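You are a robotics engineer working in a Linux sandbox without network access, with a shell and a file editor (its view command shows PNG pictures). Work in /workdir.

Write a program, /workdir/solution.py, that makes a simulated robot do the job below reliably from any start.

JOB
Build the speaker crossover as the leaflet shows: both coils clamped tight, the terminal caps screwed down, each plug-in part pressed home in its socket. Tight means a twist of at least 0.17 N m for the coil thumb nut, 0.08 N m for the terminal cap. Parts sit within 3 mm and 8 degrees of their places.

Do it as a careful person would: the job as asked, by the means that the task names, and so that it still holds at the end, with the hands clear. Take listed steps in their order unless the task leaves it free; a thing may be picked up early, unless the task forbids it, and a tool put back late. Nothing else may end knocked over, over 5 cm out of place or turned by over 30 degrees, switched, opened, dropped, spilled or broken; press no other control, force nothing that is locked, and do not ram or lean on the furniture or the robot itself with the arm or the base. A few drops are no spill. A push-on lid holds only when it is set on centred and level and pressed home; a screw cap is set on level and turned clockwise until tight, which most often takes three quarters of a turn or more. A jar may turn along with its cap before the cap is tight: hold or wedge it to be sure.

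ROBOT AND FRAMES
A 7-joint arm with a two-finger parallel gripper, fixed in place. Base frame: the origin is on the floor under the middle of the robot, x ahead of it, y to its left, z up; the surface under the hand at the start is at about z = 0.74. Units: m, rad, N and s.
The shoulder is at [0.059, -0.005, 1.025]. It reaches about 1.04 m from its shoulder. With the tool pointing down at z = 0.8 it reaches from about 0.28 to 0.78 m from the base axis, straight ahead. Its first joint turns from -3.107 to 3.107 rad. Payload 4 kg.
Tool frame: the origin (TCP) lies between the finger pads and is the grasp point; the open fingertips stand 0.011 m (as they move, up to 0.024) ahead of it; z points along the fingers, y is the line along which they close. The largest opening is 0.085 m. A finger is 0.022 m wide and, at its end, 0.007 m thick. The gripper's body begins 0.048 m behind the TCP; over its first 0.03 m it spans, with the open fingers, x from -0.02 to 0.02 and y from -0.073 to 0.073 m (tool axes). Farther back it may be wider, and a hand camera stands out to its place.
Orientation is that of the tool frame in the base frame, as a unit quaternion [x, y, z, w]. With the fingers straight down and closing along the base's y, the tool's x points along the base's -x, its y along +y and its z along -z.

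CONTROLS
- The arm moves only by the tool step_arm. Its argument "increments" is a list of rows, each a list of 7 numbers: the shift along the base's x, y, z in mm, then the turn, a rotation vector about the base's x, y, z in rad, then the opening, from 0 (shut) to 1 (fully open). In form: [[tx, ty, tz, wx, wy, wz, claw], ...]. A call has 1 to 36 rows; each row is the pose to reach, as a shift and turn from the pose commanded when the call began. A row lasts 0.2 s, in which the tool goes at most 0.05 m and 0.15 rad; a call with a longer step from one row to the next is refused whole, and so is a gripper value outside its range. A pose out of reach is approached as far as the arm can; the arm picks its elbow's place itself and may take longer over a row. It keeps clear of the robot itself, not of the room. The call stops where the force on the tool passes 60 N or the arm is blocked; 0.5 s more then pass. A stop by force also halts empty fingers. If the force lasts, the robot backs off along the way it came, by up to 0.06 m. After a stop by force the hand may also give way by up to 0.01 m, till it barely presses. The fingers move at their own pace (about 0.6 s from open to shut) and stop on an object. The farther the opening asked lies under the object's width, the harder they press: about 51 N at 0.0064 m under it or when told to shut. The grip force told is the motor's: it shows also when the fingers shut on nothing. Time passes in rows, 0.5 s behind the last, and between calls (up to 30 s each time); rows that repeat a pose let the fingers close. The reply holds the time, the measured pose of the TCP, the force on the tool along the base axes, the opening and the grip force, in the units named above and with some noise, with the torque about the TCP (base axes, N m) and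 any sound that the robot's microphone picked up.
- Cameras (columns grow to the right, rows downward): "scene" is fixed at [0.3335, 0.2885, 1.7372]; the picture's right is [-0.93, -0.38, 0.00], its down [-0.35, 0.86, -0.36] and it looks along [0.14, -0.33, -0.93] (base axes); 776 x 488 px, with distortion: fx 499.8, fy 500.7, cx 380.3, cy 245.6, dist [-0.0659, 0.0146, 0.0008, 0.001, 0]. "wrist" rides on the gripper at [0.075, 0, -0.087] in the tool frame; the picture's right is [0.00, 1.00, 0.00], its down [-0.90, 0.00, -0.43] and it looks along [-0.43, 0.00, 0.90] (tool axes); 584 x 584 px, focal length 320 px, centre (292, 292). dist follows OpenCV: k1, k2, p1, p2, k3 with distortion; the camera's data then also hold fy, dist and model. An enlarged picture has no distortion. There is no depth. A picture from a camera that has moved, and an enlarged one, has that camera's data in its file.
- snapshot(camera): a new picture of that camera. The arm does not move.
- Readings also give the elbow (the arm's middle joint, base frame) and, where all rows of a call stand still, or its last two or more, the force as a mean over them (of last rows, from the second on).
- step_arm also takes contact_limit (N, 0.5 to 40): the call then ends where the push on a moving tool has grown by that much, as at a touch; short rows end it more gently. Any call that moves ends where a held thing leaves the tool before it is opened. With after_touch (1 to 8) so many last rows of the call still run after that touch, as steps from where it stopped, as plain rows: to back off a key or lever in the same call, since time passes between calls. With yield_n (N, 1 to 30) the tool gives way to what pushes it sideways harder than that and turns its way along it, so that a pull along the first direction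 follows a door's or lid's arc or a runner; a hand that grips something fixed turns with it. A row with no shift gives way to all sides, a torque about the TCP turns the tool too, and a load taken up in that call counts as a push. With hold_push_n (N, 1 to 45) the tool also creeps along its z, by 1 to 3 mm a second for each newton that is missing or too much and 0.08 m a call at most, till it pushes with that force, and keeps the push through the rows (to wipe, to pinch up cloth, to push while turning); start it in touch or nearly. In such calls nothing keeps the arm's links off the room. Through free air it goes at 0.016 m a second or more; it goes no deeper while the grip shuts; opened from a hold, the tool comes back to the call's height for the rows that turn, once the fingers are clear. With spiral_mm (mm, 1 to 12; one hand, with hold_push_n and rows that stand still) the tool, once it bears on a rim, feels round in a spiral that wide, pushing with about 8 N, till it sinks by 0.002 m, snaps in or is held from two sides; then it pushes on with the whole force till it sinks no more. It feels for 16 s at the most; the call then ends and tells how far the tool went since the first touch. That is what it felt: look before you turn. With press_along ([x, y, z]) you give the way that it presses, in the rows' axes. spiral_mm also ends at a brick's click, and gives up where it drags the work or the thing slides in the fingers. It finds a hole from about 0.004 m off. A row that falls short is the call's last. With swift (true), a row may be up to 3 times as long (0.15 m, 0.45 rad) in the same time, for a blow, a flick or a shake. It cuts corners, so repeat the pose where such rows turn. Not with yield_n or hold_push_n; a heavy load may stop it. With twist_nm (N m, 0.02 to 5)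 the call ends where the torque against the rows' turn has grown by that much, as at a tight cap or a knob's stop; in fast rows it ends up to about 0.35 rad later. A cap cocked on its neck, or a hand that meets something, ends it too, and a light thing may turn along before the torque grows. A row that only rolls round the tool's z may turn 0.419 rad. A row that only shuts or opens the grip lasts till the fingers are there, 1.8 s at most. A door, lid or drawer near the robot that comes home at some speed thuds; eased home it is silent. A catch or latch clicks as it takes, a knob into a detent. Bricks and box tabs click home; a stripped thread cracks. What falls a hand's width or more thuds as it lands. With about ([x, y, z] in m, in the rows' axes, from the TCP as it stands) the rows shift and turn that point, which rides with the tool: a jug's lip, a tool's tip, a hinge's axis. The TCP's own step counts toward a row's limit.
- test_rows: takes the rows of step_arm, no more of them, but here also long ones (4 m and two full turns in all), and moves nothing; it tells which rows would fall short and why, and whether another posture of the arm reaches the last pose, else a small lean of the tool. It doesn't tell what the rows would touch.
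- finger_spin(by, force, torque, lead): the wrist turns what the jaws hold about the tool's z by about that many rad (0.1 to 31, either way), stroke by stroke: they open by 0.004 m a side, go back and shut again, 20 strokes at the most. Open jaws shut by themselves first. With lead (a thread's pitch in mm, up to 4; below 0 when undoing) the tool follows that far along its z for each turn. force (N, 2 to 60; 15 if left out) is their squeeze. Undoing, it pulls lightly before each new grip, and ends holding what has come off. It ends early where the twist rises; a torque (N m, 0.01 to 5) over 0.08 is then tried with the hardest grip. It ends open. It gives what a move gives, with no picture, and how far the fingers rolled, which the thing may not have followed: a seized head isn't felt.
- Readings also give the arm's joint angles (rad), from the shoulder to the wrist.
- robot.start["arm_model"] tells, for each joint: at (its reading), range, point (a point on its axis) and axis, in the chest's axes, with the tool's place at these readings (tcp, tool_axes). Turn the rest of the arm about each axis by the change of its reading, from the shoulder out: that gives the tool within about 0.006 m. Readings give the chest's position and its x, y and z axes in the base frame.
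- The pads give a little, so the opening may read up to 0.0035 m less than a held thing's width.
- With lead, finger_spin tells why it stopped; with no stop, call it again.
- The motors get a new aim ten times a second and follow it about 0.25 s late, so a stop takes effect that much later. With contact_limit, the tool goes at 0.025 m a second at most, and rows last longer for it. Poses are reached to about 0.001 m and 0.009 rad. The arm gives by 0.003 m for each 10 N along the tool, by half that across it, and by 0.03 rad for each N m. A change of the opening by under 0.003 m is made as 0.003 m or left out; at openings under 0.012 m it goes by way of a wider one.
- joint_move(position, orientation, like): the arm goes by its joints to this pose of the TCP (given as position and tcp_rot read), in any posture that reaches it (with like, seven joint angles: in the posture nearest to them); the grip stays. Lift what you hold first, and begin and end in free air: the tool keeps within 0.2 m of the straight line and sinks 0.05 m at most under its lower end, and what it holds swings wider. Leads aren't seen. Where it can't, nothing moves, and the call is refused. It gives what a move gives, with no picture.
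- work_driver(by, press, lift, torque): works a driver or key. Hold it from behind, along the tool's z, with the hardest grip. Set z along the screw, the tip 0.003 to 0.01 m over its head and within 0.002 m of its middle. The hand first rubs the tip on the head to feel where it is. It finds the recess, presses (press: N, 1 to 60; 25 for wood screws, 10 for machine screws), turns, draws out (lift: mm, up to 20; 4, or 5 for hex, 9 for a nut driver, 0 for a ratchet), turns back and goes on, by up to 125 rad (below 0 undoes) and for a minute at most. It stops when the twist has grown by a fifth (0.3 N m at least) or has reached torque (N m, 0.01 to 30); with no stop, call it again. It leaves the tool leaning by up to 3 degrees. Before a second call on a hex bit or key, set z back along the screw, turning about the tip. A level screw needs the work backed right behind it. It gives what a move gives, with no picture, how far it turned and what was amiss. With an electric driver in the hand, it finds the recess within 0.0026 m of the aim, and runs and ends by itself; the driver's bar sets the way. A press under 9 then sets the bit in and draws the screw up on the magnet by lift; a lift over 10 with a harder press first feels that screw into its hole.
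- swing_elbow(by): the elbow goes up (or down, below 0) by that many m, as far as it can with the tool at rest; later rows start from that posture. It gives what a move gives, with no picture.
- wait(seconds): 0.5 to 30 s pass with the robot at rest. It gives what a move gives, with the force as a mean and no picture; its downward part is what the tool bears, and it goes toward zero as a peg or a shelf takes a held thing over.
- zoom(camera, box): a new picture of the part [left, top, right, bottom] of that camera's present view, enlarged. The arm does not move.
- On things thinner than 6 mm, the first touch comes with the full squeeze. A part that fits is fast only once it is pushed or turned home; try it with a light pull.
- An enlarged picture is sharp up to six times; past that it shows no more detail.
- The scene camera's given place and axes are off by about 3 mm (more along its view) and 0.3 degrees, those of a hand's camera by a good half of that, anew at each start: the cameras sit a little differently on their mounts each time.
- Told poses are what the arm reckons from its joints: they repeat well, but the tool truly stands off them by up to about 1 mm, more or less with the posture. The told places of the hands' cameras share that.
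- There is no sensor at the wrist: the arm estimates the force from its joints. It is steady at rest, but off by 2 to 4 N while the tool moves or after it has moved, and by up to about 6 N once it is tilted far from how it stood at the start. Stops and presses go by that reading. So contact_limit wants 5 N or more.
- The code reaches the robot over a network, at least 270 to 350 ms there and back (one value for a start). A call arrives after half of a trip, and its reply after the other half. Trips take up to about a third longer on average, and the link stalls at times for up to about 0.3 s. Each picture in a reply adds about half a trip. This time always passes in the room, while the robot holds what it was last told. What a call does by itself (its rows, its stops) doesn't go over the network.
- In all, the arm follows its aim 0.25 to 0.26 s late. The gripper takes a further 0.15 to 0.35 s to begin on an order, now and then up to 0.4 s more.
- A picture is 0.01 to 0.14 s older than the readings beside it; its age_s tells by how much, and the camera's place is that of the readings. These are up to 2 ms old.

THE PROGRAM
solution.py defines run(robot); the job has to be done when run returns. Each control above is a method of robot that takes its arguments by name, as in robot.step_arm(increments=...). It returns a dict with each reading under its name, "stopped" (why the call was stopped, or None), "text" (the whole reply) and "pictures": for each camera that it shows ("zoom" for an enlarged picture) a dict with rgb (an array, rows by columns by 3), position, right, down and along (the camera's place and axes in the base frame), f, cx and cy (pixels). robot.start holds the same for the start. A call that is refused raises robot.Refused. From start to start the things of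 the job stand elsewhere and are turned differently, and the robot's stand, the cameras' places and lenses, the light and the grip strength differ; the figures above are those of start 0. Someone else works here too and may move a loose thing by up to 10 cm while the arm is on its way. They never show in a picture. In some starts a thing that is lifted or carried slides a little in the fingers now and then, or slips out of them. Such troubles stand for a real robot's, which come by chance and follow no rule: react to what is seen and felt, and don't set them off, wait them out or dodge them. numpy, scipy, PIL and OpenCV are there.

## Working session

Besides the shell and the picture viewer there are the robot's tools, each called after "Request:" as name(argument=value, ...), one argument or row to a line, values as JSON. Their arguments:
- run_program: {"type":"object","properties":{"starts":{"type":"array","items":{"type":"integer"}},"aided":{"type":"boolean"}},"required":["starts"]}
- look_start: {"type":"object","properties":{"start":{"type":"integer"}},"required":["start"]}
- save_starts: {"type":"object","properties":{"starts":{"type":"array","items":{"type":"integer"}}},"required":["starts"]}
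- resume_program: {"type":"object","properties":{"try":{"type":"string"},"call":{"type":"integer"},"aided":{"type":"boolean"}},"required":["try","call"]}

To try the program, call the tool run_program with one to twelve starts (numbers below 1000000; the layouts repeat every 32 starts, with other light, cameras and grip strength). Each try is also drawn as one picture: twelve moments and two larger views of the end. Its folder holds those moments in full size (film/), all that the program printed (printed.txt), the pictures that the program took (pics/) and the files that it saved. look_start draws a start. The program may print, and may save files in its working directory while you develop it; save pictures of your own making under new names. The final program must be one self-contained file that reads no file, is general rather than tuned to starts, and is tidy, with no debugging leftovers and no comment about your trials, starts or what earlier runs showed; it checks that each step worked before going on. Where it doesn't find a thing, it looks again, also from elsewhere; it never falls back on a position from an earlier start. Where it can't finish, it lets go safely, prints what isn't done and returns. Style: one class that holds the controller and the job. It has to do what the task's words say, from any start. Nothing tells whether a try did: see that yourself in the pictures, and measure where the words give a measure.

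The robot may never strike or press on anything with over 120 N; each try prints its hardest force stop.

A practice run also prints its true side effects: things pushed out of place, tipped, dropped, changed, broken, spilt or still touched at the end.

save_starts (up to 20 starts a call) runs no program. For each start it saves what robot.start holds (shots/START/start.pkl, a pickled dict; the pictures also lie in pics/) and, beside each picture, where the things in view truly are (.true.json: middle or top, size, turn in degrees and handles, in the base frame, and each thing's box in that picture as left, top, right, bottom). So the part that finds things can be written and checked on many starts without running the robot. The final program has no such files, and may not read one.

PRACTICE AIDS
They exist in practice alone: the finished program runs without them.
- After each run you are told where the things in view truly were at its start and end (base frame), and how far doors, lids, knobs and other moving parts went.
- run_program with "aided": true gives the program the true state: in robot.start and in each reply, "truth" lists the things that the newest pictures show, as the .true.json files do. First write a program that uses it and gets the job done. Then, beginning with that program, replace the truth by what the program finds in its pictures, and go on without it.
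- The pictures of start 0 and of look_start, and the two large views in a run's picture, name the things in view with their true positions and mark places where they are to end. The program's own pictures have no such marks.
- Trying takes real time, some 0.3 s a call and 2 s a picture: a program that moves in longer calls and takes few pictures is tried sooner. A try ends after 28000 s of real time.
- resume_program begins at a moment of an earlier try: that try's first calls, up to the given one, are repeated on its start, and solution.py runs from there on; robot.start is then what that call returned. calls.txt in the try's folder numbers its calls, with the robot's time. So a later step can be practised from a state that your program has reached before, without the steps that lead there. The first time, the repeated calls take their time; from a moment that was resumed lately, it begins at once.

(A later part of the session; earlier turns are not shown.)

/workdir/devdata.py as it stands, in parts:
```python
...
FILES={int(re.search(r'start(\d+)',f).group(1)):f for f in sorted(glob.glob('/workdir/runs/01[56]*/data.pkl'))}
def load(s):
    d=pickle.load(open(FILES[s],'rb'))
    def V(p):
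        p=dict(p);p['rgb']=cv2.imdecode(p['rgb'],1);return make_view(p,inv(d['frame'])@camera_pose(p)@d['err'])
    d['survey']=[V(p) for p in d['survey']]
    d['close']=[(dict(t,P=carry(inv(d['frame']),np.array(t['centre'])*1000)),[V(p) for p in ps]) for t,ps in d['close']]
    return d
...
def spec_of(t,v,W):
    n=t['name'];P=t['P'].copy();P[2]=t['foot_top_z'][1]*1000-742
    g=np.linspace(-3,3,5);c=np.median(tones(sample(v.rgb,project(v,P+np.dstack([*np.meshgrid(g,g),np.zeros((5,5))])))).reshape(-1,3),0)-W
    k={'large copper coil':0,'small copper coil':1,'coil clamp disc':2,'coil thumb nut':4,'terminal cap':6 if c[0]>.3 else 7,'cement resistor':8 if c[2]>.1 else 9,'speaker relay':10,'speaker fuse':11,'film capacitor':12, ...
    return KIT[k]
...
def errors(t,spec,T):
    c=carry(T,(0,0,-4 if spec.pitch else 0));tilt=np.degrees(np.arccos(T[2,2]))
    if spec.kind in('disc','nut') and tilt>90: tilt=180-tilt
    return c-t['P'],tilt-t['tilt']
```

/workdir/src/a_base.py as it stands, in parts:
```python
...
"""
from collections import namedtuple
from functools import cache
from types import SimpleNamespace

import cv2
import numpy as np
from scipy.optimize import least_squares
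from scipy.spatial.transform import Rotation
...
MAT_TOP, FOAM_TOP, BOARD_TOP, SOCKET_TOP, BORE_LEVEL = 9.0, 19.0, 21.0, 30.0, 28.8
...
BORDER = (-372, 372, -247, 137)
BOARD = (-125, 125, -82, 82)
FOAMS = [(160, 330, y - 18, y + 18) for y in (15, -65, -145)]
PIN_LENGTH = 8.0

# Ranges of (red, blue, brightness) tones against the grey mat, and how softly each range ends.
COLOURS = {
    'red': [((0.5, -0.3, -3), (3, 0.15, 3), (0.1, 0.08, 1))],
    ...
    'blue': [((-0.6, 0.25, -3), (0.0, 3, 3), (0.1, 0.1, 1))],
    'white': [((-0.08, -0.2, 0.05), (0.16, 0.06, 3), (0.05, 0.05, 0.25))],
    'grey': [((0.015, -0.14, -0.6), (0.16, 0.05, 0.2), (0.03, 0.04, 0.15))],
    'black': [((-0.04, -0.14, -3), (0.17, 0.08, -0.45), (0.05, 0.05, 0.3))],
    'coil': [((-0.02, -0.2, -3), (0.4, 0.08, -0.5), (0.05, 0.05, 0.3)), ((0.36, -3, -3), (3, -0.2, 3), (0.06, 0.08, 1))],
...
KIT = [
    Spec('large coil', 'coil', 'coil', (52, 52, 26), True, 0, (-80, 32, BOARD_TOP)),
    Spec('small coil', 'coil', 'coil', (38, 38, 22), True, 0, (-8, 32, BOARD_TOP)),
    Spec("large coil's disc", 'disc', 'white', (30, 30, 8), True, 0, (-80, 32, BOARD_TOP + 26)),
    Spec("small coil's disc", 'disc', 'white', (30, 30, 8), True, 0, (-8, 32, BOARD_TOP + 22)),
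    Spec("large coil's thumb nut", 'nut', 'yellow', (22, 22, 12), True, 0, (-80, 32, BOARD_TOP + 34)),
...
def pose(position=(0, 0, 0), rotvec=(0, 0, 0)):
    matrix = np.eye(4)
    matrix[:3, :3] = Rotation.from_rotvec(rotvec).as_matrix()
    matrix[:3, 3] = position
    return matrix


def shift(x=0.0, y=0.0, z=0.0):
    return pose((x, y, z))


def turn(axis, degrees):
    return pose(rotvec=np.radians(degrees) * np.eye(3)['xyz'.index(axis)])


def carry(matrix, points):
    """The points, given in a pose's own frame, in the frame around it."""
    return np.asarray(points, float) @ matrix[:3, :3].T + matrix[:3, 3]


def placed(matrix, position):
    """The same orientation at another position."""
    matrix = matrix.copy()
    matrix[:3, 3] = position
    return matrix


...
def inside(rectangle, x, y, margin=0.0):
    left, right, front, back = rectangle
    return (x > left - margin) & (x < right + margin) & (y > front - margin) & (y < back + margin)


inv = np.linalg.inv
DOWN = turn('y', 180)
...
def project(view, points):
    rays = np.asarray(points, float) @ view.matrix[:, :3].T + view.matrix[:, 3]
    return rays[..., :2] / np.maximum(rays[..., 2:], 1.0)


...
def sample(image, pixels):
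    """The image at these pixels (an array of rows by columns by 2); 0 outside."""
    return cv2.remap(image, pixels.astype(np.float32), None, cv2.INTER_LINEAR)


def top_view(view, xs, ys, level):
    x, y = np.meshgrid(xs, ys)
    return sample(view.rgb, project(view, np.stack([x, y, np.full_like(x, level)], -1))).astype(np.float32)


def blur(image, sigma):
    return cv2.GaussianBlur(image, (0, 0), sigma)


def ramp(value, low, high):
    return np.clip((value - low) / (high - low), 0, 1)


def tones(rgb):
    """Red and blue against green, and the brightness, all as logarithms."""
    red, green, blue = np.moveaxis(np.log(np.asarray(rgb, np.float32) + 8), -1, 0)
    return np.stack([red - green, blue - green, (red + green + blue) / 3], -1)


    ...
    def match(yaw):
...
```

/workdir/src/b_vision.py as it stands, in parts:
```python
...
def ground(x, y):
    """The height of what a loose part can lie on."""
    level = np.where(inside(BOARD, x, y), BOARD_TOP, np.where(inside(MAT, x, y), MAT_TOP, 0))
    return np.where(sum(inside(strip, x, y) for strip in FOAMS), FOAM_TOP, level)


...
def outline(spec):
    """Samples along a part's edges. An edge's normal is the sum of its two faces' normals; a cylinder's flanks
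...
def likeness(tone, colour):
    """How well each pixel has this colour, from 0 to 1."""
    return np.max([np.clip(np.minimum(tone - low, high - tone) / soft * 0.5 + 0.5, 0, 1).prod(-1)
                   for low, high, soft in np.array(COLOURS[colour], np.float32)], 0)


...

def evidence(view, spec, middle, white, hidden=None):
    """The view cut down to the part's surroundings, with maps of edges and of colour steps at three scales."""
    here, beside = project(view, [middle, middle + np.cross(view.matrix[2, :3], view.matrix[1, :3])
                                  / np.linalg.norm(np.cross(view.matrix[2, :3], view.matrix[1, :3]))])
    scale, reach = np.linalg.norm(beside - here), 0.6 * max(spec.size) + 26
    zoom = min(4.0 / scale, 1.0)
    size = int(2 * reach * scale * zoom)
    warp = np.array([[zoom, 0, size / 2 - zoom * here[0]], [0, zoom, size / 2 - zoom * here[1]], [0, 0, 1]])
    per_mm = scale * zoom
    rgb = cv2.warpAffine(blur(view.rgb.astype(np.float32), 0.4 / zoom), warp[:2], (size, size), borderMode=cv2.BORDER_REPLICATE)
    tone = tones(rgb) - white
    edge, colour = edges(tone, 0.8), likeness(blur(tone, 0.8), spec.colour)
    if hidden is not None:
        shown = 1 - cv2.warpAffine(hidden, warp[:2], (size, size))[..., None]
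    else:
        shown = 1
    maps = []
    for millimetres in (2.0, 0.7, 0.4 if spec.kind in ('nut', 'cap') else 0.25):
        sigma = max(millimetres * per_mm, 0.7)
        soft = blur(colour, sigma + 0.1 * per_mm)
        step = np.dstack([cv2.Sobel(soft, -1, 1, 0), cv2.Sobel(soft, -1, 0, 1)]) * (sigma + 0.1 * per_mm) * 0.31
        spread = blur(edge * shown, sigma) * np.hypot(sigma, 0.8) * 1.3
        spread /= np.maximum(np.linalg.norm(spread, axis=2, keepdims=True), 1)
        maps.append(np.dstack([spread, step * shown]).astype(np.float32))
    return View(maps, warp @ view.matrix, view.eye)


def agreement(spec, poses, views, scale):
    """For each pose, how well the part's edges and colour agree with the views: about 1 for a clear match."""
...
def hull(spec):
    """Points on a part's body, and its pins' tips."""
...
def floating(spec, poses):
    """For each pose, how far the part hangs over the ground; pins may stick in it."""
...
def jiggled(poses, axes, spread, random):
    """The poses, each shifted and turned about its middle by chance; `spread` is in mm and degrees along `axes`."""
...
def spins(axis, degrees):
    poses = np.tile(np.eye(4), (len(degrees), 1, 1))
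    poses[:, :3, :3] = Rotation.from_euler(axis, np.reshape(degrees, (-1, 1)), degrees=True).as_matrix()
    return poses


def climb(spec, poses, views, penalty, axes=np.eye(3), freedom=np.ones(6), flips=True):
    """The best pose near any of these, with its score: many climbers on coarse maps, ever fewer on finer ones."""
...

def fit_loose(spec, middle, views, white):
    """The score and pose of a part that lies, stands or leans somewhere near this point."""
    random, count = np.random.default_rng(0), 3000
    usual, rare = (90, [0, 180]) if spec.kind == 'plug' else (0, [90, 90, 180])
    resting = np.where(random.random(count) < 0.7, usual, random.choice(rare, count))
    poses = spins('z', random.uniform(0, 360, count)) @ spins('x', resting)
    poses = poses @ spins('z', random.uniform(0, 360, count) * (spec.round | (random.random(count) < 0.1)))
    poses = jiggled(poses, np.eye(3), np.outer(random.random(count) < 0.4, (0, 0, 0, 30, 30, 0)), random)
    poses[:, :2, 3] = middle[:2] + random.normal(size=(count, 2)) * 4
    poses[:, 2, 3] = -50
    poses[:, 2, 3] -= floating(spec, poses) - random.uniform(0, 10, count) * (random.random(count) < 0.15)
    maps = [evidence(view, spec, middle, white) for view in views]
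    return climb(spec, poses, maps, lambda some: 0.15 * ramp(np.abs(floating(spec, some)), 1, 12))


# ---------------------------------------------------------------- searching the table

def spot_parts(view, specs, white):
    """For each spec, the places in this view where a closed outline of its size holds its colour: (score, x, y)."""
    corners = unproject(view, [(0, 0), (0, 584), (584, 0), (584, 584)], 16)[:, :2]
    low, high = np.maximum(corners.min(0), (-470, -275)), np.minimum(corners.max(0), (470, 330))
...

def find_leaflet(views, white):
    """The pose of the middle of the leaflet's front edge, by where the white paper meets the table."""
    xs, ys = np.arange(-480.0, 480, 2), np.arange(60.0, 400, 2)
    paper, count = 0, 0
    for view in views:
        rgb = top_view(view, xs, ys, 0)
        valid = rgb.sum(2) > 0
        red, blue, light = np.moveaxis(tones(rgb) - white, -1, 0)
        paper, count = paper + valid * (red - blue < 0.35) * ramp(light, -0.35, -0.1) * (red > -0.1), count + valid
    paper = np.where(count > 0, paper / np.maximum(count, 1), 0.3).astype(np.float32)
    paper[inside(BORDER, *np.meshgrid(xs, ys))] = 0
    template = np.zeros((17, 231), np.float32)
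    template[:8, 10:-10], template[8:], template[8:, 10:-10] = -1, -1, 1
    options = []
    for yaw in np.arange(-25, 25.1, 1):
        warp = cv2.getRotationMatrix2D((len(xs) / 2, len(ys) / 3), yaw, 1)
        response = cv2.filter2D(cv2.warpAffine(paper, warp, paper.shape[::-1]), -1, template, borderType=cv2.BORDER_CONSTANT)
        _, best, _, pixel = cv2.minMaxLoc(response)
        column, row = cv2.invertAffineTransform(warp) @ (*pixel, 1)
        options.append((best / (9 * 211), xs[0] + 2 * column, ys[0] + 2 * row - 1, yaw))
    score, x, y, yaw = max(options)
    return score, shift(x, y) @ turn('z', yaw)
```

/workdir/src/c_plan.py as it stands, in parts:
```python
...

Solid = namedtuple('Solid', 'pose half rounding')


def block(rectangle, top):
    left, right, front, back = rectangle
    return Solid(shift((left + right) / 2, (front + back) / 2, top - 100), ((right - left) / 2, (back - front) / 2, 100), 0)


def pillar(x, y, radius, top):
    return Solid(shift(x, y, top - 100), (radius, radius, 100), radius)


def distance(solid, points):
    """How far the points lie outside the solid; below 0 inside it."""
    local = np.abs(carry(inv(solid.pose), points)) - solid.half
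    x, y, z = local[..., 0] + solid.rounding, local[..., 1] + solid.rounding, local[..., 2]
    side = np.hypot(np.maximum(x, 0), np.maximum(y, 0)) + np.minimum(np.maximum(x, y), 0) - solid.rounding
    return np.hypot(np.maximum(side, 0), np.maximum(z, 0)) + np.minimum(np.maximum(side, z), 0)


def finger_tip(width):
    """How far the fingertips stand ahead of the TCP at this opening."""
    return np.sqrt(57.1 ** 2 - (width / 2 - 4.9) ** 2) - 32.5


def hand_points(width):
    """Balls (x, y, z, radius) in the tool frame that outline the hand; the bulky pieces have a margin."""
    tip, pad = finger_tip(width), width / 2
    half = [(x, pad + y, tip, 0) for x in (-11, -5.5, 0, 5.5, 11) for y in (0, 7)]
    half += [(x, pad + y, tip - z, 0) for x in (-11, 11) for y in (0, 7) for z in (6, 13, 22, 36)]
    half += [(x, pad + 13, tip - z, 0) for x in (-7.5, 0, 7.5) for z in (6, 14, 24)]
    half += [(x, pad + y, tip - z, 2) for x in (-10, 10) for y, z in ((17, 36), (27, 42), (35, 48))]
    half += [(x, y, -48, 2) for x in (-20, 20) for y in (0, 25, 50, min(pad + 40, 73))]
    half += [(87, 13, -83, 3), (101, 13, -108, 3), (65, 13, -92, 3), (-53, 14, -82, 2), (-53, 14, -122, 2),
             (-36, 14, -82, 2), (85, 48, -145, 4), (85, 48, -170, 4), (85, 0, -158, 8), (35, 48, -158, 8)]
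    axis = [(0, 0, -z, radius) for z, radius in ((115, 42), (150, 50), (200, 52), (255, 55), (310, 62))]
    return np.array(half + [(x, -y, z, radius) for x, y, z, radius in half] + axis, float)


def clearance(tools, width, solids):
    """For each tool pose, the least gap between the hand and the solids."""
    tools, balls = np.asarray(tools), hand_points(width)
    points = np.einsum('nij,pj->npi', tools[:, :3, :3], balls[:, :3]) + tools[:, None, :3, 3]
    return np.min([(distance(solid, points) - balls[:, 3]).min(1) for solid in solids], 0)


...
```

View /workdir/pics/a.png

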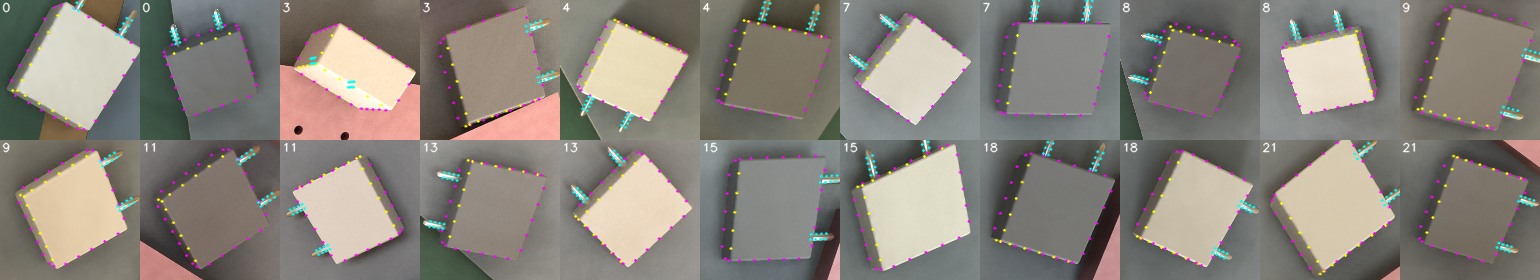

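```bash
cd /workdir && python - <<'E'
import re
a=open('src/a_base.py').read()
a=a.replace("from collections import namedtuple\nfrom functools import cache\nfrom types import SimpleNamespace\n","from collections import namedtuple\nfrom contextlib import suppress\nfrom functools import cache\n")
a=a.replace("from scipy.optimize import least_squares","from scipy.optimize import least_squares, linear_sum_assignment")
a=a.replace("'white': [((-0.08, -0.2, 0.05)","'white': [((-0.08, -0.2, 0.08)").replace("(0.16, 0.05, 0.2), (0.03, 0.04, 0.15)","(0.16, 0.05, 0.27), (0.03, 0.04, 0.15)")
a=a.replace("PIN_LENGTH = 8.0\n","PIN_LENGTH = 8.0\nSTUD_TOPS = {(-80, 32): 65, (-8, 32): 61}\nPOST_TOPS = {(52, 42): 40, (98, 42): 40}\n")
open('src/a_base.py','w').write(a)
b=open('src/b_vision.py').read()
b=b.replace("def evidence(view, spec, middle, white, hidden=None):","def evidence(view, spec, middle, white):")
b=b.replace("""    if hidden is not None:
        shown = 1 - cv2.warpAffine(hidden, warp[:2], (size, size))[..., None]
    else:
        shown = 1
""","").replace("blur(edge * shown, sigma)","blur(edge, sigma)").replace("step * shown]","step]")
b=b.replace("""    here, beside = project(view, [middle, middle + np.cross(view.matrix[2, :3], view.matrix[1, :3])
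                                  / np.linalg.norm(np.cross(view.matrix[2, :3], view.matrix[1, :3]))])
""","""    right = np.cross(view.matrix[2, :3], view.matrix[1, :3])
    here, beside = project(view, [middle, middle + right / np.linalg.norm(right)])
""")
old=b[b.index("def fit_loose"):b.index("# ---------------------------------------------------------------- searching the table")]
new='''def body_tones(spec, part, views, white):
    """The tones that the views show well inside the part's outline."""
    points = carry(part, hull(spec)[0] * np.reshape([0.4, 0.6, 0.8], (3, 1, 1)))
    return np.vstack([tones(sample(blur(view.rgb, 1.0), project(view, points))) for view in views]) - white


def fit_loose(spec, middle, views, white):
    """The score and pose of a part that lies, stands or leans somewhere near this point."""
    random, count = np.random.default_rng(0), 3000
    usual, rare = (90, [0, 180]) if spec.kind == 'plug' else (0, [90, 90, 180])
    resting = np.where(random.random(count) < 0.7, usual, random.choice(rare, count))
    poses = spins('z', random.uniform(0, 360, count)) @ spins('x', resting)
    poses = poses @ spins('z', random.uniform(0, 360, count) * (spec.round | (random.random(count) < 0.1)))
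    poses = jiggled(poses, np.eye(3), np.outer(random.random(count) < 0.4, (0, 0, 0, 30, 30, 0)), random)
    poses[:, :2, 3] = middle[:2] + random.normal(size=(count, 2)) * 4
    poses[:, 2, 3] = -50
    poses[:, 2, 3] -= floating(spec, poses) - random.uniform(0, 10, count) * (random.random(count) < 0.15)

    def penalty(some):
        return 0.15 * ramp(np.abs(floating(spec, some)), 1, 12) + 0.04 * (some[:, 2, 2] < -0.6)

    maps = [evidence(view, spec, middle, white) for view in views]
    _, part = climb(spec, poses, maps, penalty)
    if spec.kind in ('disc', 'nut') and part[2, 2] < 0:
        part = part @ turn('x', 180)
    if (flat := laid_flat(spec, part)) is not None:
        slid = jiggled(np.repeat(flat[None], 30, 0), np.eye(3), (1, 1, 0, 0, 0, 2), random)
        _, part = climb(spec, slid, maps, penalty, freedom=np.array([1, 1, 0, 0, 0, 1]), flips=False)
    fits = [agreement(spec, part[None], [view], 2)[0] for view in maps]
    filled = likeness(body_tones(spec, part, views, white), spec.colour).mean()
    return (np.mean(fits) + min(fits)) / 2 * ramp(filled, 0.1, 0.6), part


def laid_flat(spec, part):
    """The pose set exactly level on the ground, if the part rests in its usual way on one level; else None."""
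    down = -part[2, :3]
    usual = np.array([0, 0, -1.0]) if not spec.pitch else down * (spec.round, 1, 0)
    usual = usual / max(np.linalg.norm(usual), 1e-9)
    if down @ usual < np.cos(np.radians(7 if spec.pitch else 10)):
        return None
    flat = part @ pose(rotvec=np.cross(usual, down))
    body, pins = hull(spec)
    x, y, z = carry(flat, np.vstack([body * 0.88, pins * (0.9 if spec.pitch else 0)])).T
    level = ground(*flat[:2, 3])
    height = level + (spec.size[1] if spec.pitch else spec.size[2]) / 2
    if (ground(x, y) > np.maximum(level, z + 1)).any() or abs(flat[2, 3] - height) > 3.5:
        return None
    return placed(flat, (*flat[:2, 3], height))


'''
b=b.replace(old,new)
b=b.replace('''def find_leaflet(''','''def find_parts(views, wanted, white, trust):
    """The poses of the wanted parts, by spec; each thing on the table counts as one part only.
    `trust` weighs a sighting of a spec at a point."""
    kinds = list({(spec.size, spec.colour): spec for spec in wanted}.values())
    spots = [sum(lists, []) for lists in zip(*(spot_parts(view, kinds, white) for view in views))]
    sightings = []
    for spec, found in zip(kinds, spots):
        tried = []
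        for score, x, y in sorted(found, reverse=True):
            point = np.array([x, y, 16.0])
            if score < 0.25 or len(tried) > 12:
                break
            near = [view for view in views if np.abs(project(view, point) - 292).max() < 292 - max(spec.size)]
            if near and trust(spec, point) and all(np.linalg.norm(point - other) > 14 for other in tried):
                tried.append(point)
                near = sorted(near, key=lambda view: np.linalg.norm(view.eye - point))[:3]
                score, part = fit_loose(spec, point, near, white)
                light = np.median(body_tones(spec, part, near, white)[..., 2])
                sightings.append(Sighting(score * trust(spec, part[:3, 3]), spec, part, light))
    things = []
    for sighting in sorted(sightings, key=lambda sighting: -sighting.score):
        same = [thing for thing in things if distance(body_of(thing[0].spec, thing[0].part), sighting.part[:3, 3]) < 3]
        if same:
            same[0].append(sighting)
        elif sighting.score > 0.12:
            things.append([sighting])

    def fitting(spec, thing):
        return next((sighting for sighting in thing if sighting.spec.size == spec.size
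                     and (sighting.spec.colour == spec.colour or spec.kind == 'plug')), Sighting(0, spec, None, 0))

    table = [[fitting(spec, thing) for thing in things] for spec in wanted]
    scores = np.reshape([[sighting.score for sighting in row] for row in table], (len(wanted), -1))
    chosen = {wanted[row]: table[row][column] for row, column in zip(*linear_sum_assignment(scores, maximize=True))
              if scores[row, column] > 0.12}
    bright, dull = (spec for spec in KIT if spec.name.endswith('resistor'))
    if bright in chosen and dull in chosen and chosen[bright].light < chosen[dull].light:
        chosen[bright], chosen[dull] = chosen[dull], chosen[bright]
    return {spec: sighting.part for spec, sighting in chosen.items()}


def find_white(views):
    """The tones of the grey mat, against which all colours are told."""
    xs, ys = np.arange(-340.0, -130, 4), np.arange(-215.0, 100, 4)
    pixels = np.vstack([top_view(view, xs, ys, MAT_TOP).reshape(-1, 3) for view in views])
    return np.median(tones(pixels[pixels.sum(1) > 0]), 0)


def find_leaflet(''')
b=b.replace("# ---------------------------------------------------------------- searching the table\n","# ---------------------------------------------------------------- searching the table\n\nSighting = namedtuple('Sighting', 'score spec part light')\n\n")
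open('src/b_vision.py','w').write(b)

c=open('src/c_plan.py').read()
c=c.replace('''def distance(solid''','''def body_of(spec, part, margin=0.0):
    half = np.array(spec.size) / 2 + margin
    return Solid(part, half, half[0] * spec.round)


def seat_of(spec):
    """The part's pose in its place."""
    return shift(*spec.place) @ shift(z=spec.size[2] / 2)


def fittings():
    """The studs, posts and sockets on the board."""
    solids = [pillar(*place, 3, top) for place, top in (STUD_TOPS | POST_TOPS).items()]
    solids += [pillar(*place, 8.5, SOCKET_TOP) for place in POST_TOPS]
    for spec in KIT:
        if spec.pitch:
            (x, y, _), (half_x, half_y, _) = spec.place, np.array(spec.size) / 2 + 1
            solids.append(block((x - half_x, x + half_x, y - half_y, y + half_y), SOCKET_TOP))
    return solids


def distance(solid''')
c=c.replace('''def hand_points(width):''','''@cache
def hand_points(width):''')
c=c.replace('''    return np.min([(distance(solid, points) - balls[:, 3]).min(1) for solid in solids], 0)
''','''    middles = points.mean(0)
    margins = np.linalg.norm(points - middles, axis=2).max(0) + balls[:, 3] + 30
    gaps = np.full(len(tools), 30.0)
    for solid in solids:
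        near = distance(solid, middles) < margins
        if near.any():
            gaps = np.minimum(gaps, (distance(solid, points[:, near]) - balls[near, 3]).min(1))
    return gaps
''').replace('"""For each tool pose, the least gap between the hand and the solids."""','"""For each tool pose, the least gap between the hand and the solids, up to 30."""')
c+='''

def lean_of(tool):
    return np.degrees(np.arccos(np.clip(-tool[2, 2], -1, 1)))


def backed_off(tool, length):
    """The tool drawn back upwards, in the plane between its pads."""
    way = np.array([0, 0, 1]) - tool[:3, 1] * tool[2, 1]
    return shift(*way * length / np.linalg.norm(way)) @ tool


# ---------------------------------------------------------------- ways to hold a part

# tools: poses of the tool in the part's frame, all turned alike; costs: how slight or lopsided each hold is.
Holds = namedtuple('Holds', 'tools costs width pitch')


@cache
def holds_of(spec):
    length, thickness, height = spec.size
    sides = [(range(0, 360, 15), length, 0)] if spec.round else [((90, 270), length, thickness), ((0, 180), thickness, length)]
    tips, rim, found = np.mgrid[-14:15:2, 0:1, -8:17].reshape(3, -1).T + (0, 0, 0.5), 2.5 if spec.round else 1.5, []
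    for yaws, width, breadth in sides:
        face = np.mgrid[-0.47:0.47:17j, 0:1, -0.47:0.47:17j].reshape(3, -1).T * (breadth, 0, height)
        for pitch in range(-180, 180, 5):
            turned = turn('y', pitch) @ DOWN
            points = face @ turned[:3, :3]
            covered = (np.abs(points[:, 0] - tips[:, :1]) < 11 - rim) & (points[:, 2] < tips[:, 2:] - rim)
            extent = covered.mean(1) * height if spec.round else np.sqrt(covered.mean(1) * height * breadth)
            middles = covered @ points / np.maximum(covered.sum(1, keepdims=True), 1)
            costs = ramp(-extent, -11, -3) + np.linalg.norm(middles, axis=1) / 30 + np.abs(middles - tips)[:, 0] / 20
            usable = (extent > 3.4) & (tips[:, 2] - (hull(spec)[0] @ turned[:3, 2]).min() < 34)
            tools = np.repeat(turned[None], usable.sum(), 0)
            tools[:, :3, 3] = carry(turned, tips[usable] - (0, 0, finger_tip(width)))
            found += [Holds(turn('z', yaw) @ tools, costs[usable], width, pitch) for yaw in yaws]
    return found


@cache
def rests_of(spec):
    """The ways a part can be set down: which of its directions then points down, and a cost for what is left to do."""
    around = [np.array([np.sin(angle), np.cos(angle), 0]) for angle in np.radians(np.arange(0, 360, 5 if spec.round else 180))]
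    up = np.array([0, 0, 1.0])
    if spec.pitch:
        return [(down, 0.8 * down[0] ** 2) for down in around] + [(up, 4)]
    if spec.kind in ('disc', 'nut'):
        return [(-up, 0), (up, 0)]
    return [(-up, 0)] + [(down, 4) for down in around]


def best_rest(spec, tool):
    """For a tool pose in the part's frame: the cost of the best way to set the part down, and its direction down."""
    downs, costs = map(np.array, zip(*rests_of(spec)))
    leans = np.arccos(np.clip(downs @ tool[:3, 2], -1, 1))
    costs = costs + leans ** 2 + 2 * np.abs(downs @ tool[:3, 1]) + 100 * (leans > np.radians(MOST_LEAN))
    return costs.min(), downs[costs.argmin()]


def resting(spec, down):
    """The part's pose on the mat's level with this direction down, over the origin."""
    rotation, _ = Rotation.align_vectors([(0, 0, -1)], [down])
    depth = np.hypot(*down[:2]) * spec.size[1] / 2 + abs(down[2]) * spec.size[2] / 2
    return pose((0, 0, MAT_TOP + depth), rotation.as_rotvec())


def seats_of(spec):
    """All poses in which the part sits right in its place."""
    return seat_of(spec) @ spins('z', (0, 180) if spec.pitch else range(0, 360, 30))
'''
c=c.replace("Solid = namedtuple('Solid', 'pose half rounding')\n","Solid = namedtuple('Solid', 'pose half rounding')\nMOST_LEAN = 61\n")
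open('src/c_plan.py','w').write(c)
E
cat > /tmp/t13.py <<'E'
import sys;sys.path.insert(0,'/workdir')
from devdata import *
from multiprocessing import Pool
def one(s):
    cv2.setNumThreads(1)
    d=load(s);W=find_white(d['survey']);t0=time.time()
    _,L=find_leaflet(d['survey'],W);F=fittings()
    def trust(spec,p):
        x,y,_=carry(inv(L),p)
        if abs(x)<215 and y>0: return 0
        if p[2]!=16 and min(distance(f,p) for f in F)<3: return 0
        return 1 if inside(BORDER,p[0],p[1],20) or (abs(p[0])<390 and p[1]>0) else .6
    parts=find_parts(d['survey'],KIT,W,trust);t1=time.time()-t0
    o=[];fine={}
    for sp in KIT:
        if sp not in parts: o.append(sp.name+' MISSING');continue
        dist,t,vs=min([(np.linalg.norm(t['P']-carry(parts[sp],(0,0,-4*bool(sp.pitch)))),t,vs) for t,vs in d['close']],key=lambda x:x[0])
        if dist>5 or spec_of(t,vs[0],W).size!=sp.size or (spec_of(t,vs[0],W).colour!=sp.colour): o.append(f"{sp.name} {dist:.0f} {t['name']}")
        sc,T=fit_loose(sp,parts[sp][:3,3],vs,W);fine[sp.name]=T
        flat=laid_flat(sp,T) is not None;tf=abs(t['tilt']-(90 if sp.pitch else 0))<=2
        e,dt=errors(t,sp,T)
        if flat!=tf or sc<.36 or np.linalg.norm(e)>1.6: o.append(f"[{sp.name[-12:]} sc{sc:.2f} flat{flat} tilt{t['tilt']} e{np.linalg.norm(e):.1f}]")
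    return s,round(t1),o,dict(parts=fine,L=L,frame=d['frame'],W=W)
if __name__=='__main__':
    R=Pool(2).map(one,sorted(FILES))
    for r in R: print(*r[:3])
    pickle.dump({r[0]:r[3] for r in R},open('/tmp/layouts.pkl','wb'))
E
time OMP_NUM_THREADS=1 python /tmp/t13.py
```

```text
0 23 []
3 30 ['large coil 146 small copper coil', '[large coil sc-0.00 flatFalse tilt14 e134.8]', '[terminal cap sc0.34 flatTrue tilt0 e0.7]', 'grey resistor 101 cement resistor', '[rey resistor sc0.00 flatFalse tilt90 e87.5]']
4 32 ['small coil 128 coil thumb nut', '[small coil sc0.02 flatFalse tilt0 e121.7]', 'bass capacitor 7 bass capacitor']
7 32 ['[terminal cap sc0.32 flatTrue tilt0 e0.5]']
8 28 ['large coil 174 coil clamp disc', '[large coil sc0.04 flatFalse tilt0 e168.6]', '[small coil sc0.51 flatFalse tilt17 e2.0]', '[rey resistor sc0.35 flatTrue tilt90 e1.1]']
9 27 ["['s thumb nut sc0.50 flatFalse tilt51 e1.9]", '[terminal cap sc0.34 flatTrue tilt0 e0.4]', '[rey resistor sc0.32 flatTrue tilt90 e0.5]', '[ge capacitor sc0.34 flatTrue tilt90 e0.5]']
11 26 ['small coil 162 terminal cap', '[small coil sc0.05 flatFalse tilt90 e168.0]', 'black terminal cap 134 large copper coil', '[terminal cap sc0.04 flatFalse tilt16 e141.2]', '[ite resistor sc0.65 flatTrue tilt90 e1.6]', '[relay sc0.55 flatTrue tilt90 e1.8]', '[ss capacitor sc0.36 flatTrue tilt90 e1.1]']
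13 29 ['large coil 165 terminal cap', '[large coil sc0.03 flatFalse tilt90 e166.4]', 'small coil 123 coil clamp disc', '[small coil sc0.02 flatFalse tilt32 e123.6]', '[terminal cap sc0.34 flatTrue tilt0 e0.8]', '[ge capacitor sc0.32 flatTrue tilt90 e0.8]']
15 28 ['[large coil sc0.39 flatFalse tilt18 e2.0]', 'small coil 9 small copper coil', '[ge capacitor sc0.33 flatTrue tilt90 e0.6]']
18 28 []
21 29 ['small coil 213 large copper coil', '[small coil sc0.01 flatFalse tilt0 e209.4]']
real	3m31.485s
user	6m29.733s
sys	0m4.749s
```

```bash
cd /workdir && cat > /tmp/t14.py <<'E'
import sys;sys.path.insert(0,'/workdir')
from devdata import *
from multiprocessing import Pool
def one(s):
    cv2.setNumThreads(1)
    d=load(s);views=d['survey'];W=find_white(views);o=[]
    K=KIT[:2]
    spots=[sum(l,[]) for l in zip(*(spot_parts(v,K,W) for v in views))]
    for sp,f in zip(K,spots):
        tr=[t for t,_ in d['close'] if t['name']==sp.name.replace(' ',' copper ')][0]
        tried=[];r=[]
        for sc,x,y in sorted(f,reverse=True):
            p=np.array([x,y,16.])
            if len(tried)>5 or sc<.2: break
            if y>175 or any(np.linalg.norm(p-q)<14 for q in tried): continue
            tried.append(p)
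            near=sorted([v for v in views if np.abs(project(v,p)-292).max()<292-max(sp.size)],key=lambda v:np.linalg.norm(v.eye-p))[:3]
            if not near: continue
            f2,T=fit_loose(sp,p,near,W)
            per=[round(float(agreement(sp,T[None],[evidence(v,sp,p,W)],2)[0]),2) for v in near]
            r.append((f2,f"{'*' if np.linalg.norm(tr['P']-p)<16 else ''}({x:.0f},{y:.0f}) sp{sc:.2f} f{f2:.2f} {per} l{likeness(body_tones(sp,T,near,W),'coil').mean():.2f}"))
        o.append(f'{s} {sp.name[:5]} '+' | '.join(x for _,x in sorted(r,reverse=True)[:3]))
    return o
if __name__=='__main__':
    for r in Pool(2).map(one,[3,4,8,11,13,21]): print('\n'.join(r))
E
time OMP_NUM_THREADS=1 python /tmp/t14.py
```

```text
3 large (-398,-227) sp0.34 f0.39 [0.39] l0.76 | *(-266,48) sp1.07 f0.33 [0.32, 0.35] l0.89 | (-241,137) sp0.66 f0.22 [0.22] l0.81
3 small *(-242,133) sp1.08 f0.40 [0.41, 0.4] l0.95 | (97,-209) sp0.70 f0.26 [0.26] l0.89 | (9,-45) sp0.39 f0.13 [0.14, 0.23] l0.49
4 large *(-187,-19) sp0.96 f0.37 [0.37] l0.83 | (-398,-40) sp0.34 f0.31 [0.31] l0.94 | (-91,-47) sp0.31 f0.09 [0.21] l0.31
4 small *(-183,71) sp1.05 f0.33 [0.31, 0.32, 0.39] l0.80 | (-87,-41) sp0.56 f0.18 [0.19] l0.57 | (3,-44) sp0.37 f0.12 [0.16, 0.21] l0.45
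8 large *(-196,71) sp0.79 f0.33 [0.51, 0.28, 0.36] l0.67 | (-266,129) sp0.70 f0.21 [0.21] l0.78 | (-410,-57) sp0.36 f0.14 [0.14] l0.95
8 small *(-266,129) sp1.10 f0.49 [0.49, 0.51] l0.96 | (46,-197) sp0.68 f0.29 [0.29] l0.88 | (-88,-41) sp0.55 f0.23 [0.27] l0.54
11 large *(-277,125) sp1.12 f0.50 [0.49, 0.55] l0.98 | (-384,5) sp0.29 f0.41 [0.41] l0.91 | (-402,-225) sp0.35 f0.30 [0.3] l0.82
11 small *(-288,-11) sp0.85 f0.40 [0.4] l0.66 | (374,-51) sp0.58 f0.31 [0.31] l0.91 | (-88,-35) sp0.76 f0.16 [0.21, 0.14] l0.69
13 large (-402,-225) sp0.34 f0.41 [0.41] l0.96 | (-396,-103) sp0.26 f0.30 [0.29, 0.32] l0.84 | *(-202,97) sp0.87 f0.26 [0.2, 0.45] l0.60
13 small (-398,-231) sp0.40 f0.41 [0.41] l0.93 | *(-183,-18) sp0.84 f0.24 [0.48, 0.16] l0.60 | (-85,-40) sp0.52 f0.18 [0.21] l0.53
21 large *(-266,16) sp0.97 f0.32 [0.31, 0.38] l0.66 | (-408,-44) sp0.32 f0.13 [0.13] l0.92 | (-412,-58) sp0.34 f0.12 [0.12] l0.92
21 small *(-187,82) sp1.00 f0.38 [0.49, 0.33, 0.51] l0.74 | (207,-233) sp0.62 f0.22 [0.21, 0.24] l0.85 | (-87,-40) sp0.55 f0.11 [0.21, 0.1] l0.54
real	0m19.276s
user	0m35.730s
sys	0m1.204s
```

```bash
cd /workdir && python - <<'E'
b=open('src/b_vision.py').read()
b=b.replace('''    fits = [agreement(spec, part[None], [view], 2)[0] for view in maps]
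    filled = likeness(body_tones(spec, part, views, white), spec.colour).mean()
    return (np.mean(fits) + min(fits)) / 2 * ramp(filled, 0.1, 0.6), part
''','''    return part
''').replace('"""The score and pose of a part that lies','"""The pose of a part that lies')
b=b.replace('''def fit_loose(''','''def judge(spec, part, views, white):
    """How sure it is that the views show the part in this pose: over 0.3 for a fair match."""
    maps = [evidence(view, spec, part[:3, 3], white) for view in views]
    filled = likeness(body_tones(spec, part, views, white), spec.colour).mean()
    return agreement(spec, part[None], maps, 2)[0] * ramp(filled, 0.1, 0.6)


def fit_loose(''')
b=b.replace('''                score, part = fit_loose(spec, point, near, white)
                light = np.median(body_tones(spec, part, near, white)[..., 2])
                sightings.append(Sighting(score * trust(spec, part[:3, 3]), spec, part, light))
''','''                part = fit_loose(spec, point, near, white)
                score = np.sqrt(score) * judge(spec, part, near, white) * trust(spec, part[:3, 3])
                sightings.append(Sighting(score, spec, part, np.median(body_tones(spec, part, near, white)[..., 2])))
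''').replace("sighting.score > 0.12","sighting.score > 0.1").replace("scores[row, column] > 0.12","scores[row, column] > 0.1")
open('src/b_vision.py','w').write(b)
t=open('/tmp/t13.py').read()
t=t.replace("sc,T=fit_loose(sp,parts[sp][:3,3],vs,W);","T=fit_loose(sp,parts[sp][:3,3],vs,W);sc=min(judge(sp,T,[v],W) for v in vs);").replace("sc<.36","sc<.32").replace(">1.6:",">2:")
t=t.replace("    parts=find_parts(","""    G=find_parts.__globals__;lsa=linear_sum_assignment;mar=[]
    def spy(S,maximize):
        r,c=lsa(S,maximize=True);free=[j for j in range(S.shape[1]) if j not in c]
        mar.extend(f'{KIT[i].name[-12:]} {S[i,j]:.2f}/{S[i,free].max():.2f}' for i,j in zip(r,c) if free and (S[i,free].max()>.65*S[i,j] or S[i,j]<.22));return r,c
    G['linear_sum_assignment']=spy
    parts=find_parts(""").replace("return s,round(t1),o,","return s,round(t1),o+mar,")
open('/tmp/t13.py','w').write(t)
E
time OMP_NUM_THREADS=1 python /tmp/t13.py
```

```text
0 38 []
3 39 ['grey resistor 5 cement resistor', 'rey resistor 0.33/0.26']
4 46 ['bass capacitor 7 bass capacitor', 'small coil 0.34/0.23']
7 39 ['[terminal cap sc0.26 flatTrue tilt0 e0.5]']
8 36 ['[rey resistor sc0.29 flatTrue tilt90 e1.1]']
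9 36 ['[large coil sc0.31 flatTrue tilt0 e0.8]', '[small coil sc0.32 flatTrue tilt0 e0.4]', '[rey resistor sc0.28 flatTrue tilt90 e0.5]', '[ge capacitor sc0.32 flatTrue tilt90 e0.5]']
11 29 ['black terminal cap 134 large copper coil', '[terminal cap sc0.03 flatFalse tilt16 e141.2]', '[rey resistor sc0.32 flatTrue tilt90 e1.4]', 'small coil 0.37/0.25']
13 34 ['[terminal cap sc0.31 flatTrue tilt0 e0.8]', '[ge capacitor sc0.27 flatTrue tilt90 e0.8]', 'large coil 0.30/0.25', 'small coil 0.29/0.26']
15 33 ['[large coil sc0.36 flatFalse tilt18 e2.0]', '[ge capacitor sc0.28 flatTrue tilt90 e0.6]', 'terminal cap 0.18/0.14', 'rey resistor 0.33/0.29', 'ge capacitor 0.18/0.00']
18 35 []
21 32 ['rey resistor 0.43/0.28']
real	4m37.727s
user	8m26.885s
sys	0m5.603s
```

```bash
cd /workdir && cat > /tmp/t15.py <<'E'
import sys;sys.path.insert(0,'/workdir')
from devdata import *
from multiprocessing import Pool
def one(a):
    s,k=a
    cv2.setNumThreads(1)
    d=load(s);views=d['survey'];W=find_white(views);sp=KIT[k]
    f=sum((spot_parts(v,[sp],W)[0] for v in views),[])
    tr=[t for t,vs in d['close'] if spec_of(t,vs[0],W)==sp][0]
    tried=[];r=[]
    for sc,x,y in sorted(f,reverse=True):
        p=np.array([x,y,16.])
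        if len(tried)>12 or sc<.25: break
        if y>175 or any(np.linalg.norm(p-q)<14 for q in tried): continue
        tried.append(p)
        near=sorted([v for v in views if np.abs(project(v,p)-292).max()<292-max(sp.size)],key=lambda v:np.linalg.norm(v.eye-p))[:3]
        if not near or inside(BOARD,x,y): continue
        T=fit_loose(sp,p,near,W);j=judge(sp,T,near,W);bt=body_tones(sp,T,near,W)
        r.append((np.linalg.norm(tr['P']-p)<16,j*sc**.5,f"({x:.0f},{y:.0f}) sp{sc:.2f} j{j:.2f} n{len(near)} l{likeness(bt,sp.colour).mean():.2f} {np.median(bt.reshape(-1,3),0).astype(float).round(2).tolist()}"))
    r.sort(reverse=True)
    return f'{s} '+' | '.join(('*' if a else '')+x for a,_,x in r[:2])
if __name__=='__main__':
    for r in Pool(2).map(one,[(s,7) for s in sorted(FILES)]+[(s,13) for s in (9,13,15)]): print(r)
E
time OMP_NUM_THREADS=1 python /tmp/t15.py
```

```text
0 *(-220,-39) sp1.05 j0.48 n3 l0.78 [0.04, 0.01, -0.59] | (-157,131) sp0.75 j0.17 n3 l0.90 [0.07, -0.05, -0.97]
3 *(-131,-163) sp0.84 j0.28 n2 l0.50 [0.02, 0.06, -0.62] | (-242,139) sp0.75 j0.14 n2 l0.89 [0.09, -0.06, -0.9]
4 *(-282,-131) sp0.91 j0.33 n2 l0.58 [0.04, 0.01, -0.61] | (-187,67) sp0.67 j0.10 n3 l0.72 [0.07, 0.0, -0.65]
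7 *(289,-29) sp1.03 j0.34 n3 l0.58 [0.06, 0.01, -0.51] | (-72,128) sp0.72 j0.17 n2 l0.91 [0.06, -0.03, -1.17]
8 *(-102,-245) sp0.88 j0.43 n1 l0.67 [0.04, 0.0, -0.5] | (-264,133) sp0.71 j0.16 n2 l0.90 [0.1, -0.06, -0.89]
9 *(-179,-217) sp0.81 j0.34 n2 l0.63 [0.04, 0.0, -0.53] | (-173,75) sp0.52 j0.11 n3 l0.75 [0.06, -0.01, -0.71]
11 *(-130,-211) sp0.49 j0.09 n1 l0.26 [0.04, 0.02, -0.31] | (-286,-11) sp0.65 j0.17 n1 l0.74 [0.05, 0.01, -0.6]
13 *(-157,-203) sp0.71 j0.36 n2 l0.60 [0.05, -0.0, -0.5] | (-191,-16) sp0.57 j0.12 n2 l0.58 [0.06, -0.01, -0.57]
15 *(66,-171) sp0.73 j0.21 n2 l0.41 [0.03, 0.01, -0.49] | (-136,136) sp0.73 j0.16 n1 l0.94 [0.06, -0.0, -0.74]
18 *(379,-159) sp0.73 j0.42 n1 l0.77 [0.04, 0.03, -0.63] | (-9,128) sp0.76 j0.14 n2 l0.93 [0.07, -0.04, -1.2]
21 *(144,-195) sp0.70 j0.27 n1 l0.53 [0.03, 0.01, -0.46] | (-194,80) sp0.55 j0.11 n3 l0.67 [0.06, -0.0, -0.56]
9 *(227,-29) sp0.76 j0.26 n2 l0.75 [-0.63, -0.51, -0.24]
13 *(185,64) sp0.88 j0.30 n3 l0.80 [-0.66, -0.57, -0.39]
15 *(238,-7) sp0.53 j0.25 n3 l0.62 [-0.6, -0.48, -0.26]
real	0m15.209s
user	0m26.661s
sys	0m0.677s
```

```bash
cd /workdir && sed -i "s/'black': \[((-0.04, -0.14, -3), (0.17, 0.08, -0.45), (0.05, 0.05, 0.3))\]/'black': [((-0.03, -0.14, -3), (0.17, 0.12, -0.33), (0.04, 0.05, 0.22))]/" src/a_base.py && grep "'black':" src/a_base.py && OMP_NUM_THREADS=1 python /tmp/t15.py | cut -c1-100 | head -11
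cat > /tmp/t16.py <<'E'
import sys;sys.path.insert(0,'/workdir')
from devdata import *
for s in sorted(FILES):
    d=load(s);W=find_white(d['survey']);o=[]
    for t,vs in d['close']:
        sp=spec_of(t,vs[0],W)
        if sp==KIT[7]:
            T=fit_loose(sp,t['P'],vs,W);print(s,[round(float(judge(sp,T,[v],W)),2) for v in vs],errors(t,sp,T)[0],end=' ')
E
OMP_NUM_THREADS=1 python /tmp/t16.py
```

```text
    'black': [((-0.03, -0.14, -3), (0.17, 0.12, -0.33), (0.04, 0.05, 0.22))],
0 *(-222,-40) sp1.10 j0.47 n3 l0.95 [0.04, 0.01, -0.59] | (-392,79) sp0.30 j0.27 n2 l1.00 [0.04, 0.0
3 *(-131,-163) sp1.09 j0.36 n2 l0.77 [0.02, 0.06, -0.62] | (-242,139) sp0.75 j0.14 n2 l0.90 [0.09, -
4 *(-282,-131) sp1.11 j0.36 n2 l0.82 [0.04, 0.01, -0.61] | (-187,67) sp0.72 j0.11 n3 l0.86 [0.05, 0.
7 *(289,-29) sp1.02 j0.34 n3 l0.70 [0.06, 0.01, -0.51] | (-72,128) sp0.72 j0.17 n2 l0.90 [0.06, -0.0
8 *(-102,-245) sp1.01 j0.45 n1 l0.87 [0.05, -0.0, -0.6] | (-264,133) sp0.71 j0.16 n2 l0.90 [0.1, -0.
9 *(-181,-217) sp1.01 j0.35 n2 l0.89 [0.04, 0.0, -0.53] | (-173,64) sp0.62 j0.10 n3 l0.87 [0.06, -0.
11 *(-130,-211) sp0.69 j0.22 n1 l0.45 [0.04, 0.02, -0.31] | (-286,-11) sp0.69 j0.20 n1 l0.97 [0.05, 
13 *(-157,-203) sp0.93 j0.36 n2 l0.84 [0.05, -0.0, -0.5] | (-191,-16) sp0.65 j0.14 n2 l0.84 [0.06, -
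15 *(66,-171) sp1.01 j0.34 n2 l0.61 [0.03, 0.01, -0.49] | (-136,136) sp0.73 j0.16 n1 l0.96 [0.06, -0
18 *(379,-161) sp0.89 j0.45 n1 l1.00 [0.04, 0.03, -0.63] | (-9,128) sp0.75 j0.14 n2 l0.93 [0.07, -0.
21 *(144,-195) sp0.92 j0.34 n1 l0.81 [0.03, 0.01, -0.46] | (-194,80) sp0.66 j0.13 n3 l0.91 [0.05, -0
0 [0.41, 0.42] [0.2 0.4 0.6] 3 [0.33, 0.32] [-0.4 -0.4  0.4] 4 [0.41, 0.36] [-0.2 -0.3  0.1] 7 [0.31, 0.34] [-0.2 -0.1  0.4] 8 [0.58, 0.65] [-0.9  0.6  0.3] 9 [0.36, 0.34] [-0.2  0.4 -0.1] 11 [0.38, 0.42] [ 0.5 -0.5  0.5] 13 [0.4, 0.38] [ 0.2 -0.7  0.4] 15 [0.31, 0.36] [-0.4 -0.4  0.1] 18 [0.38, 0.37] [ 0.3 -0.   0.6] 21 [0.3, 0.36] [ 0.1 -0.2  0.3] 
```

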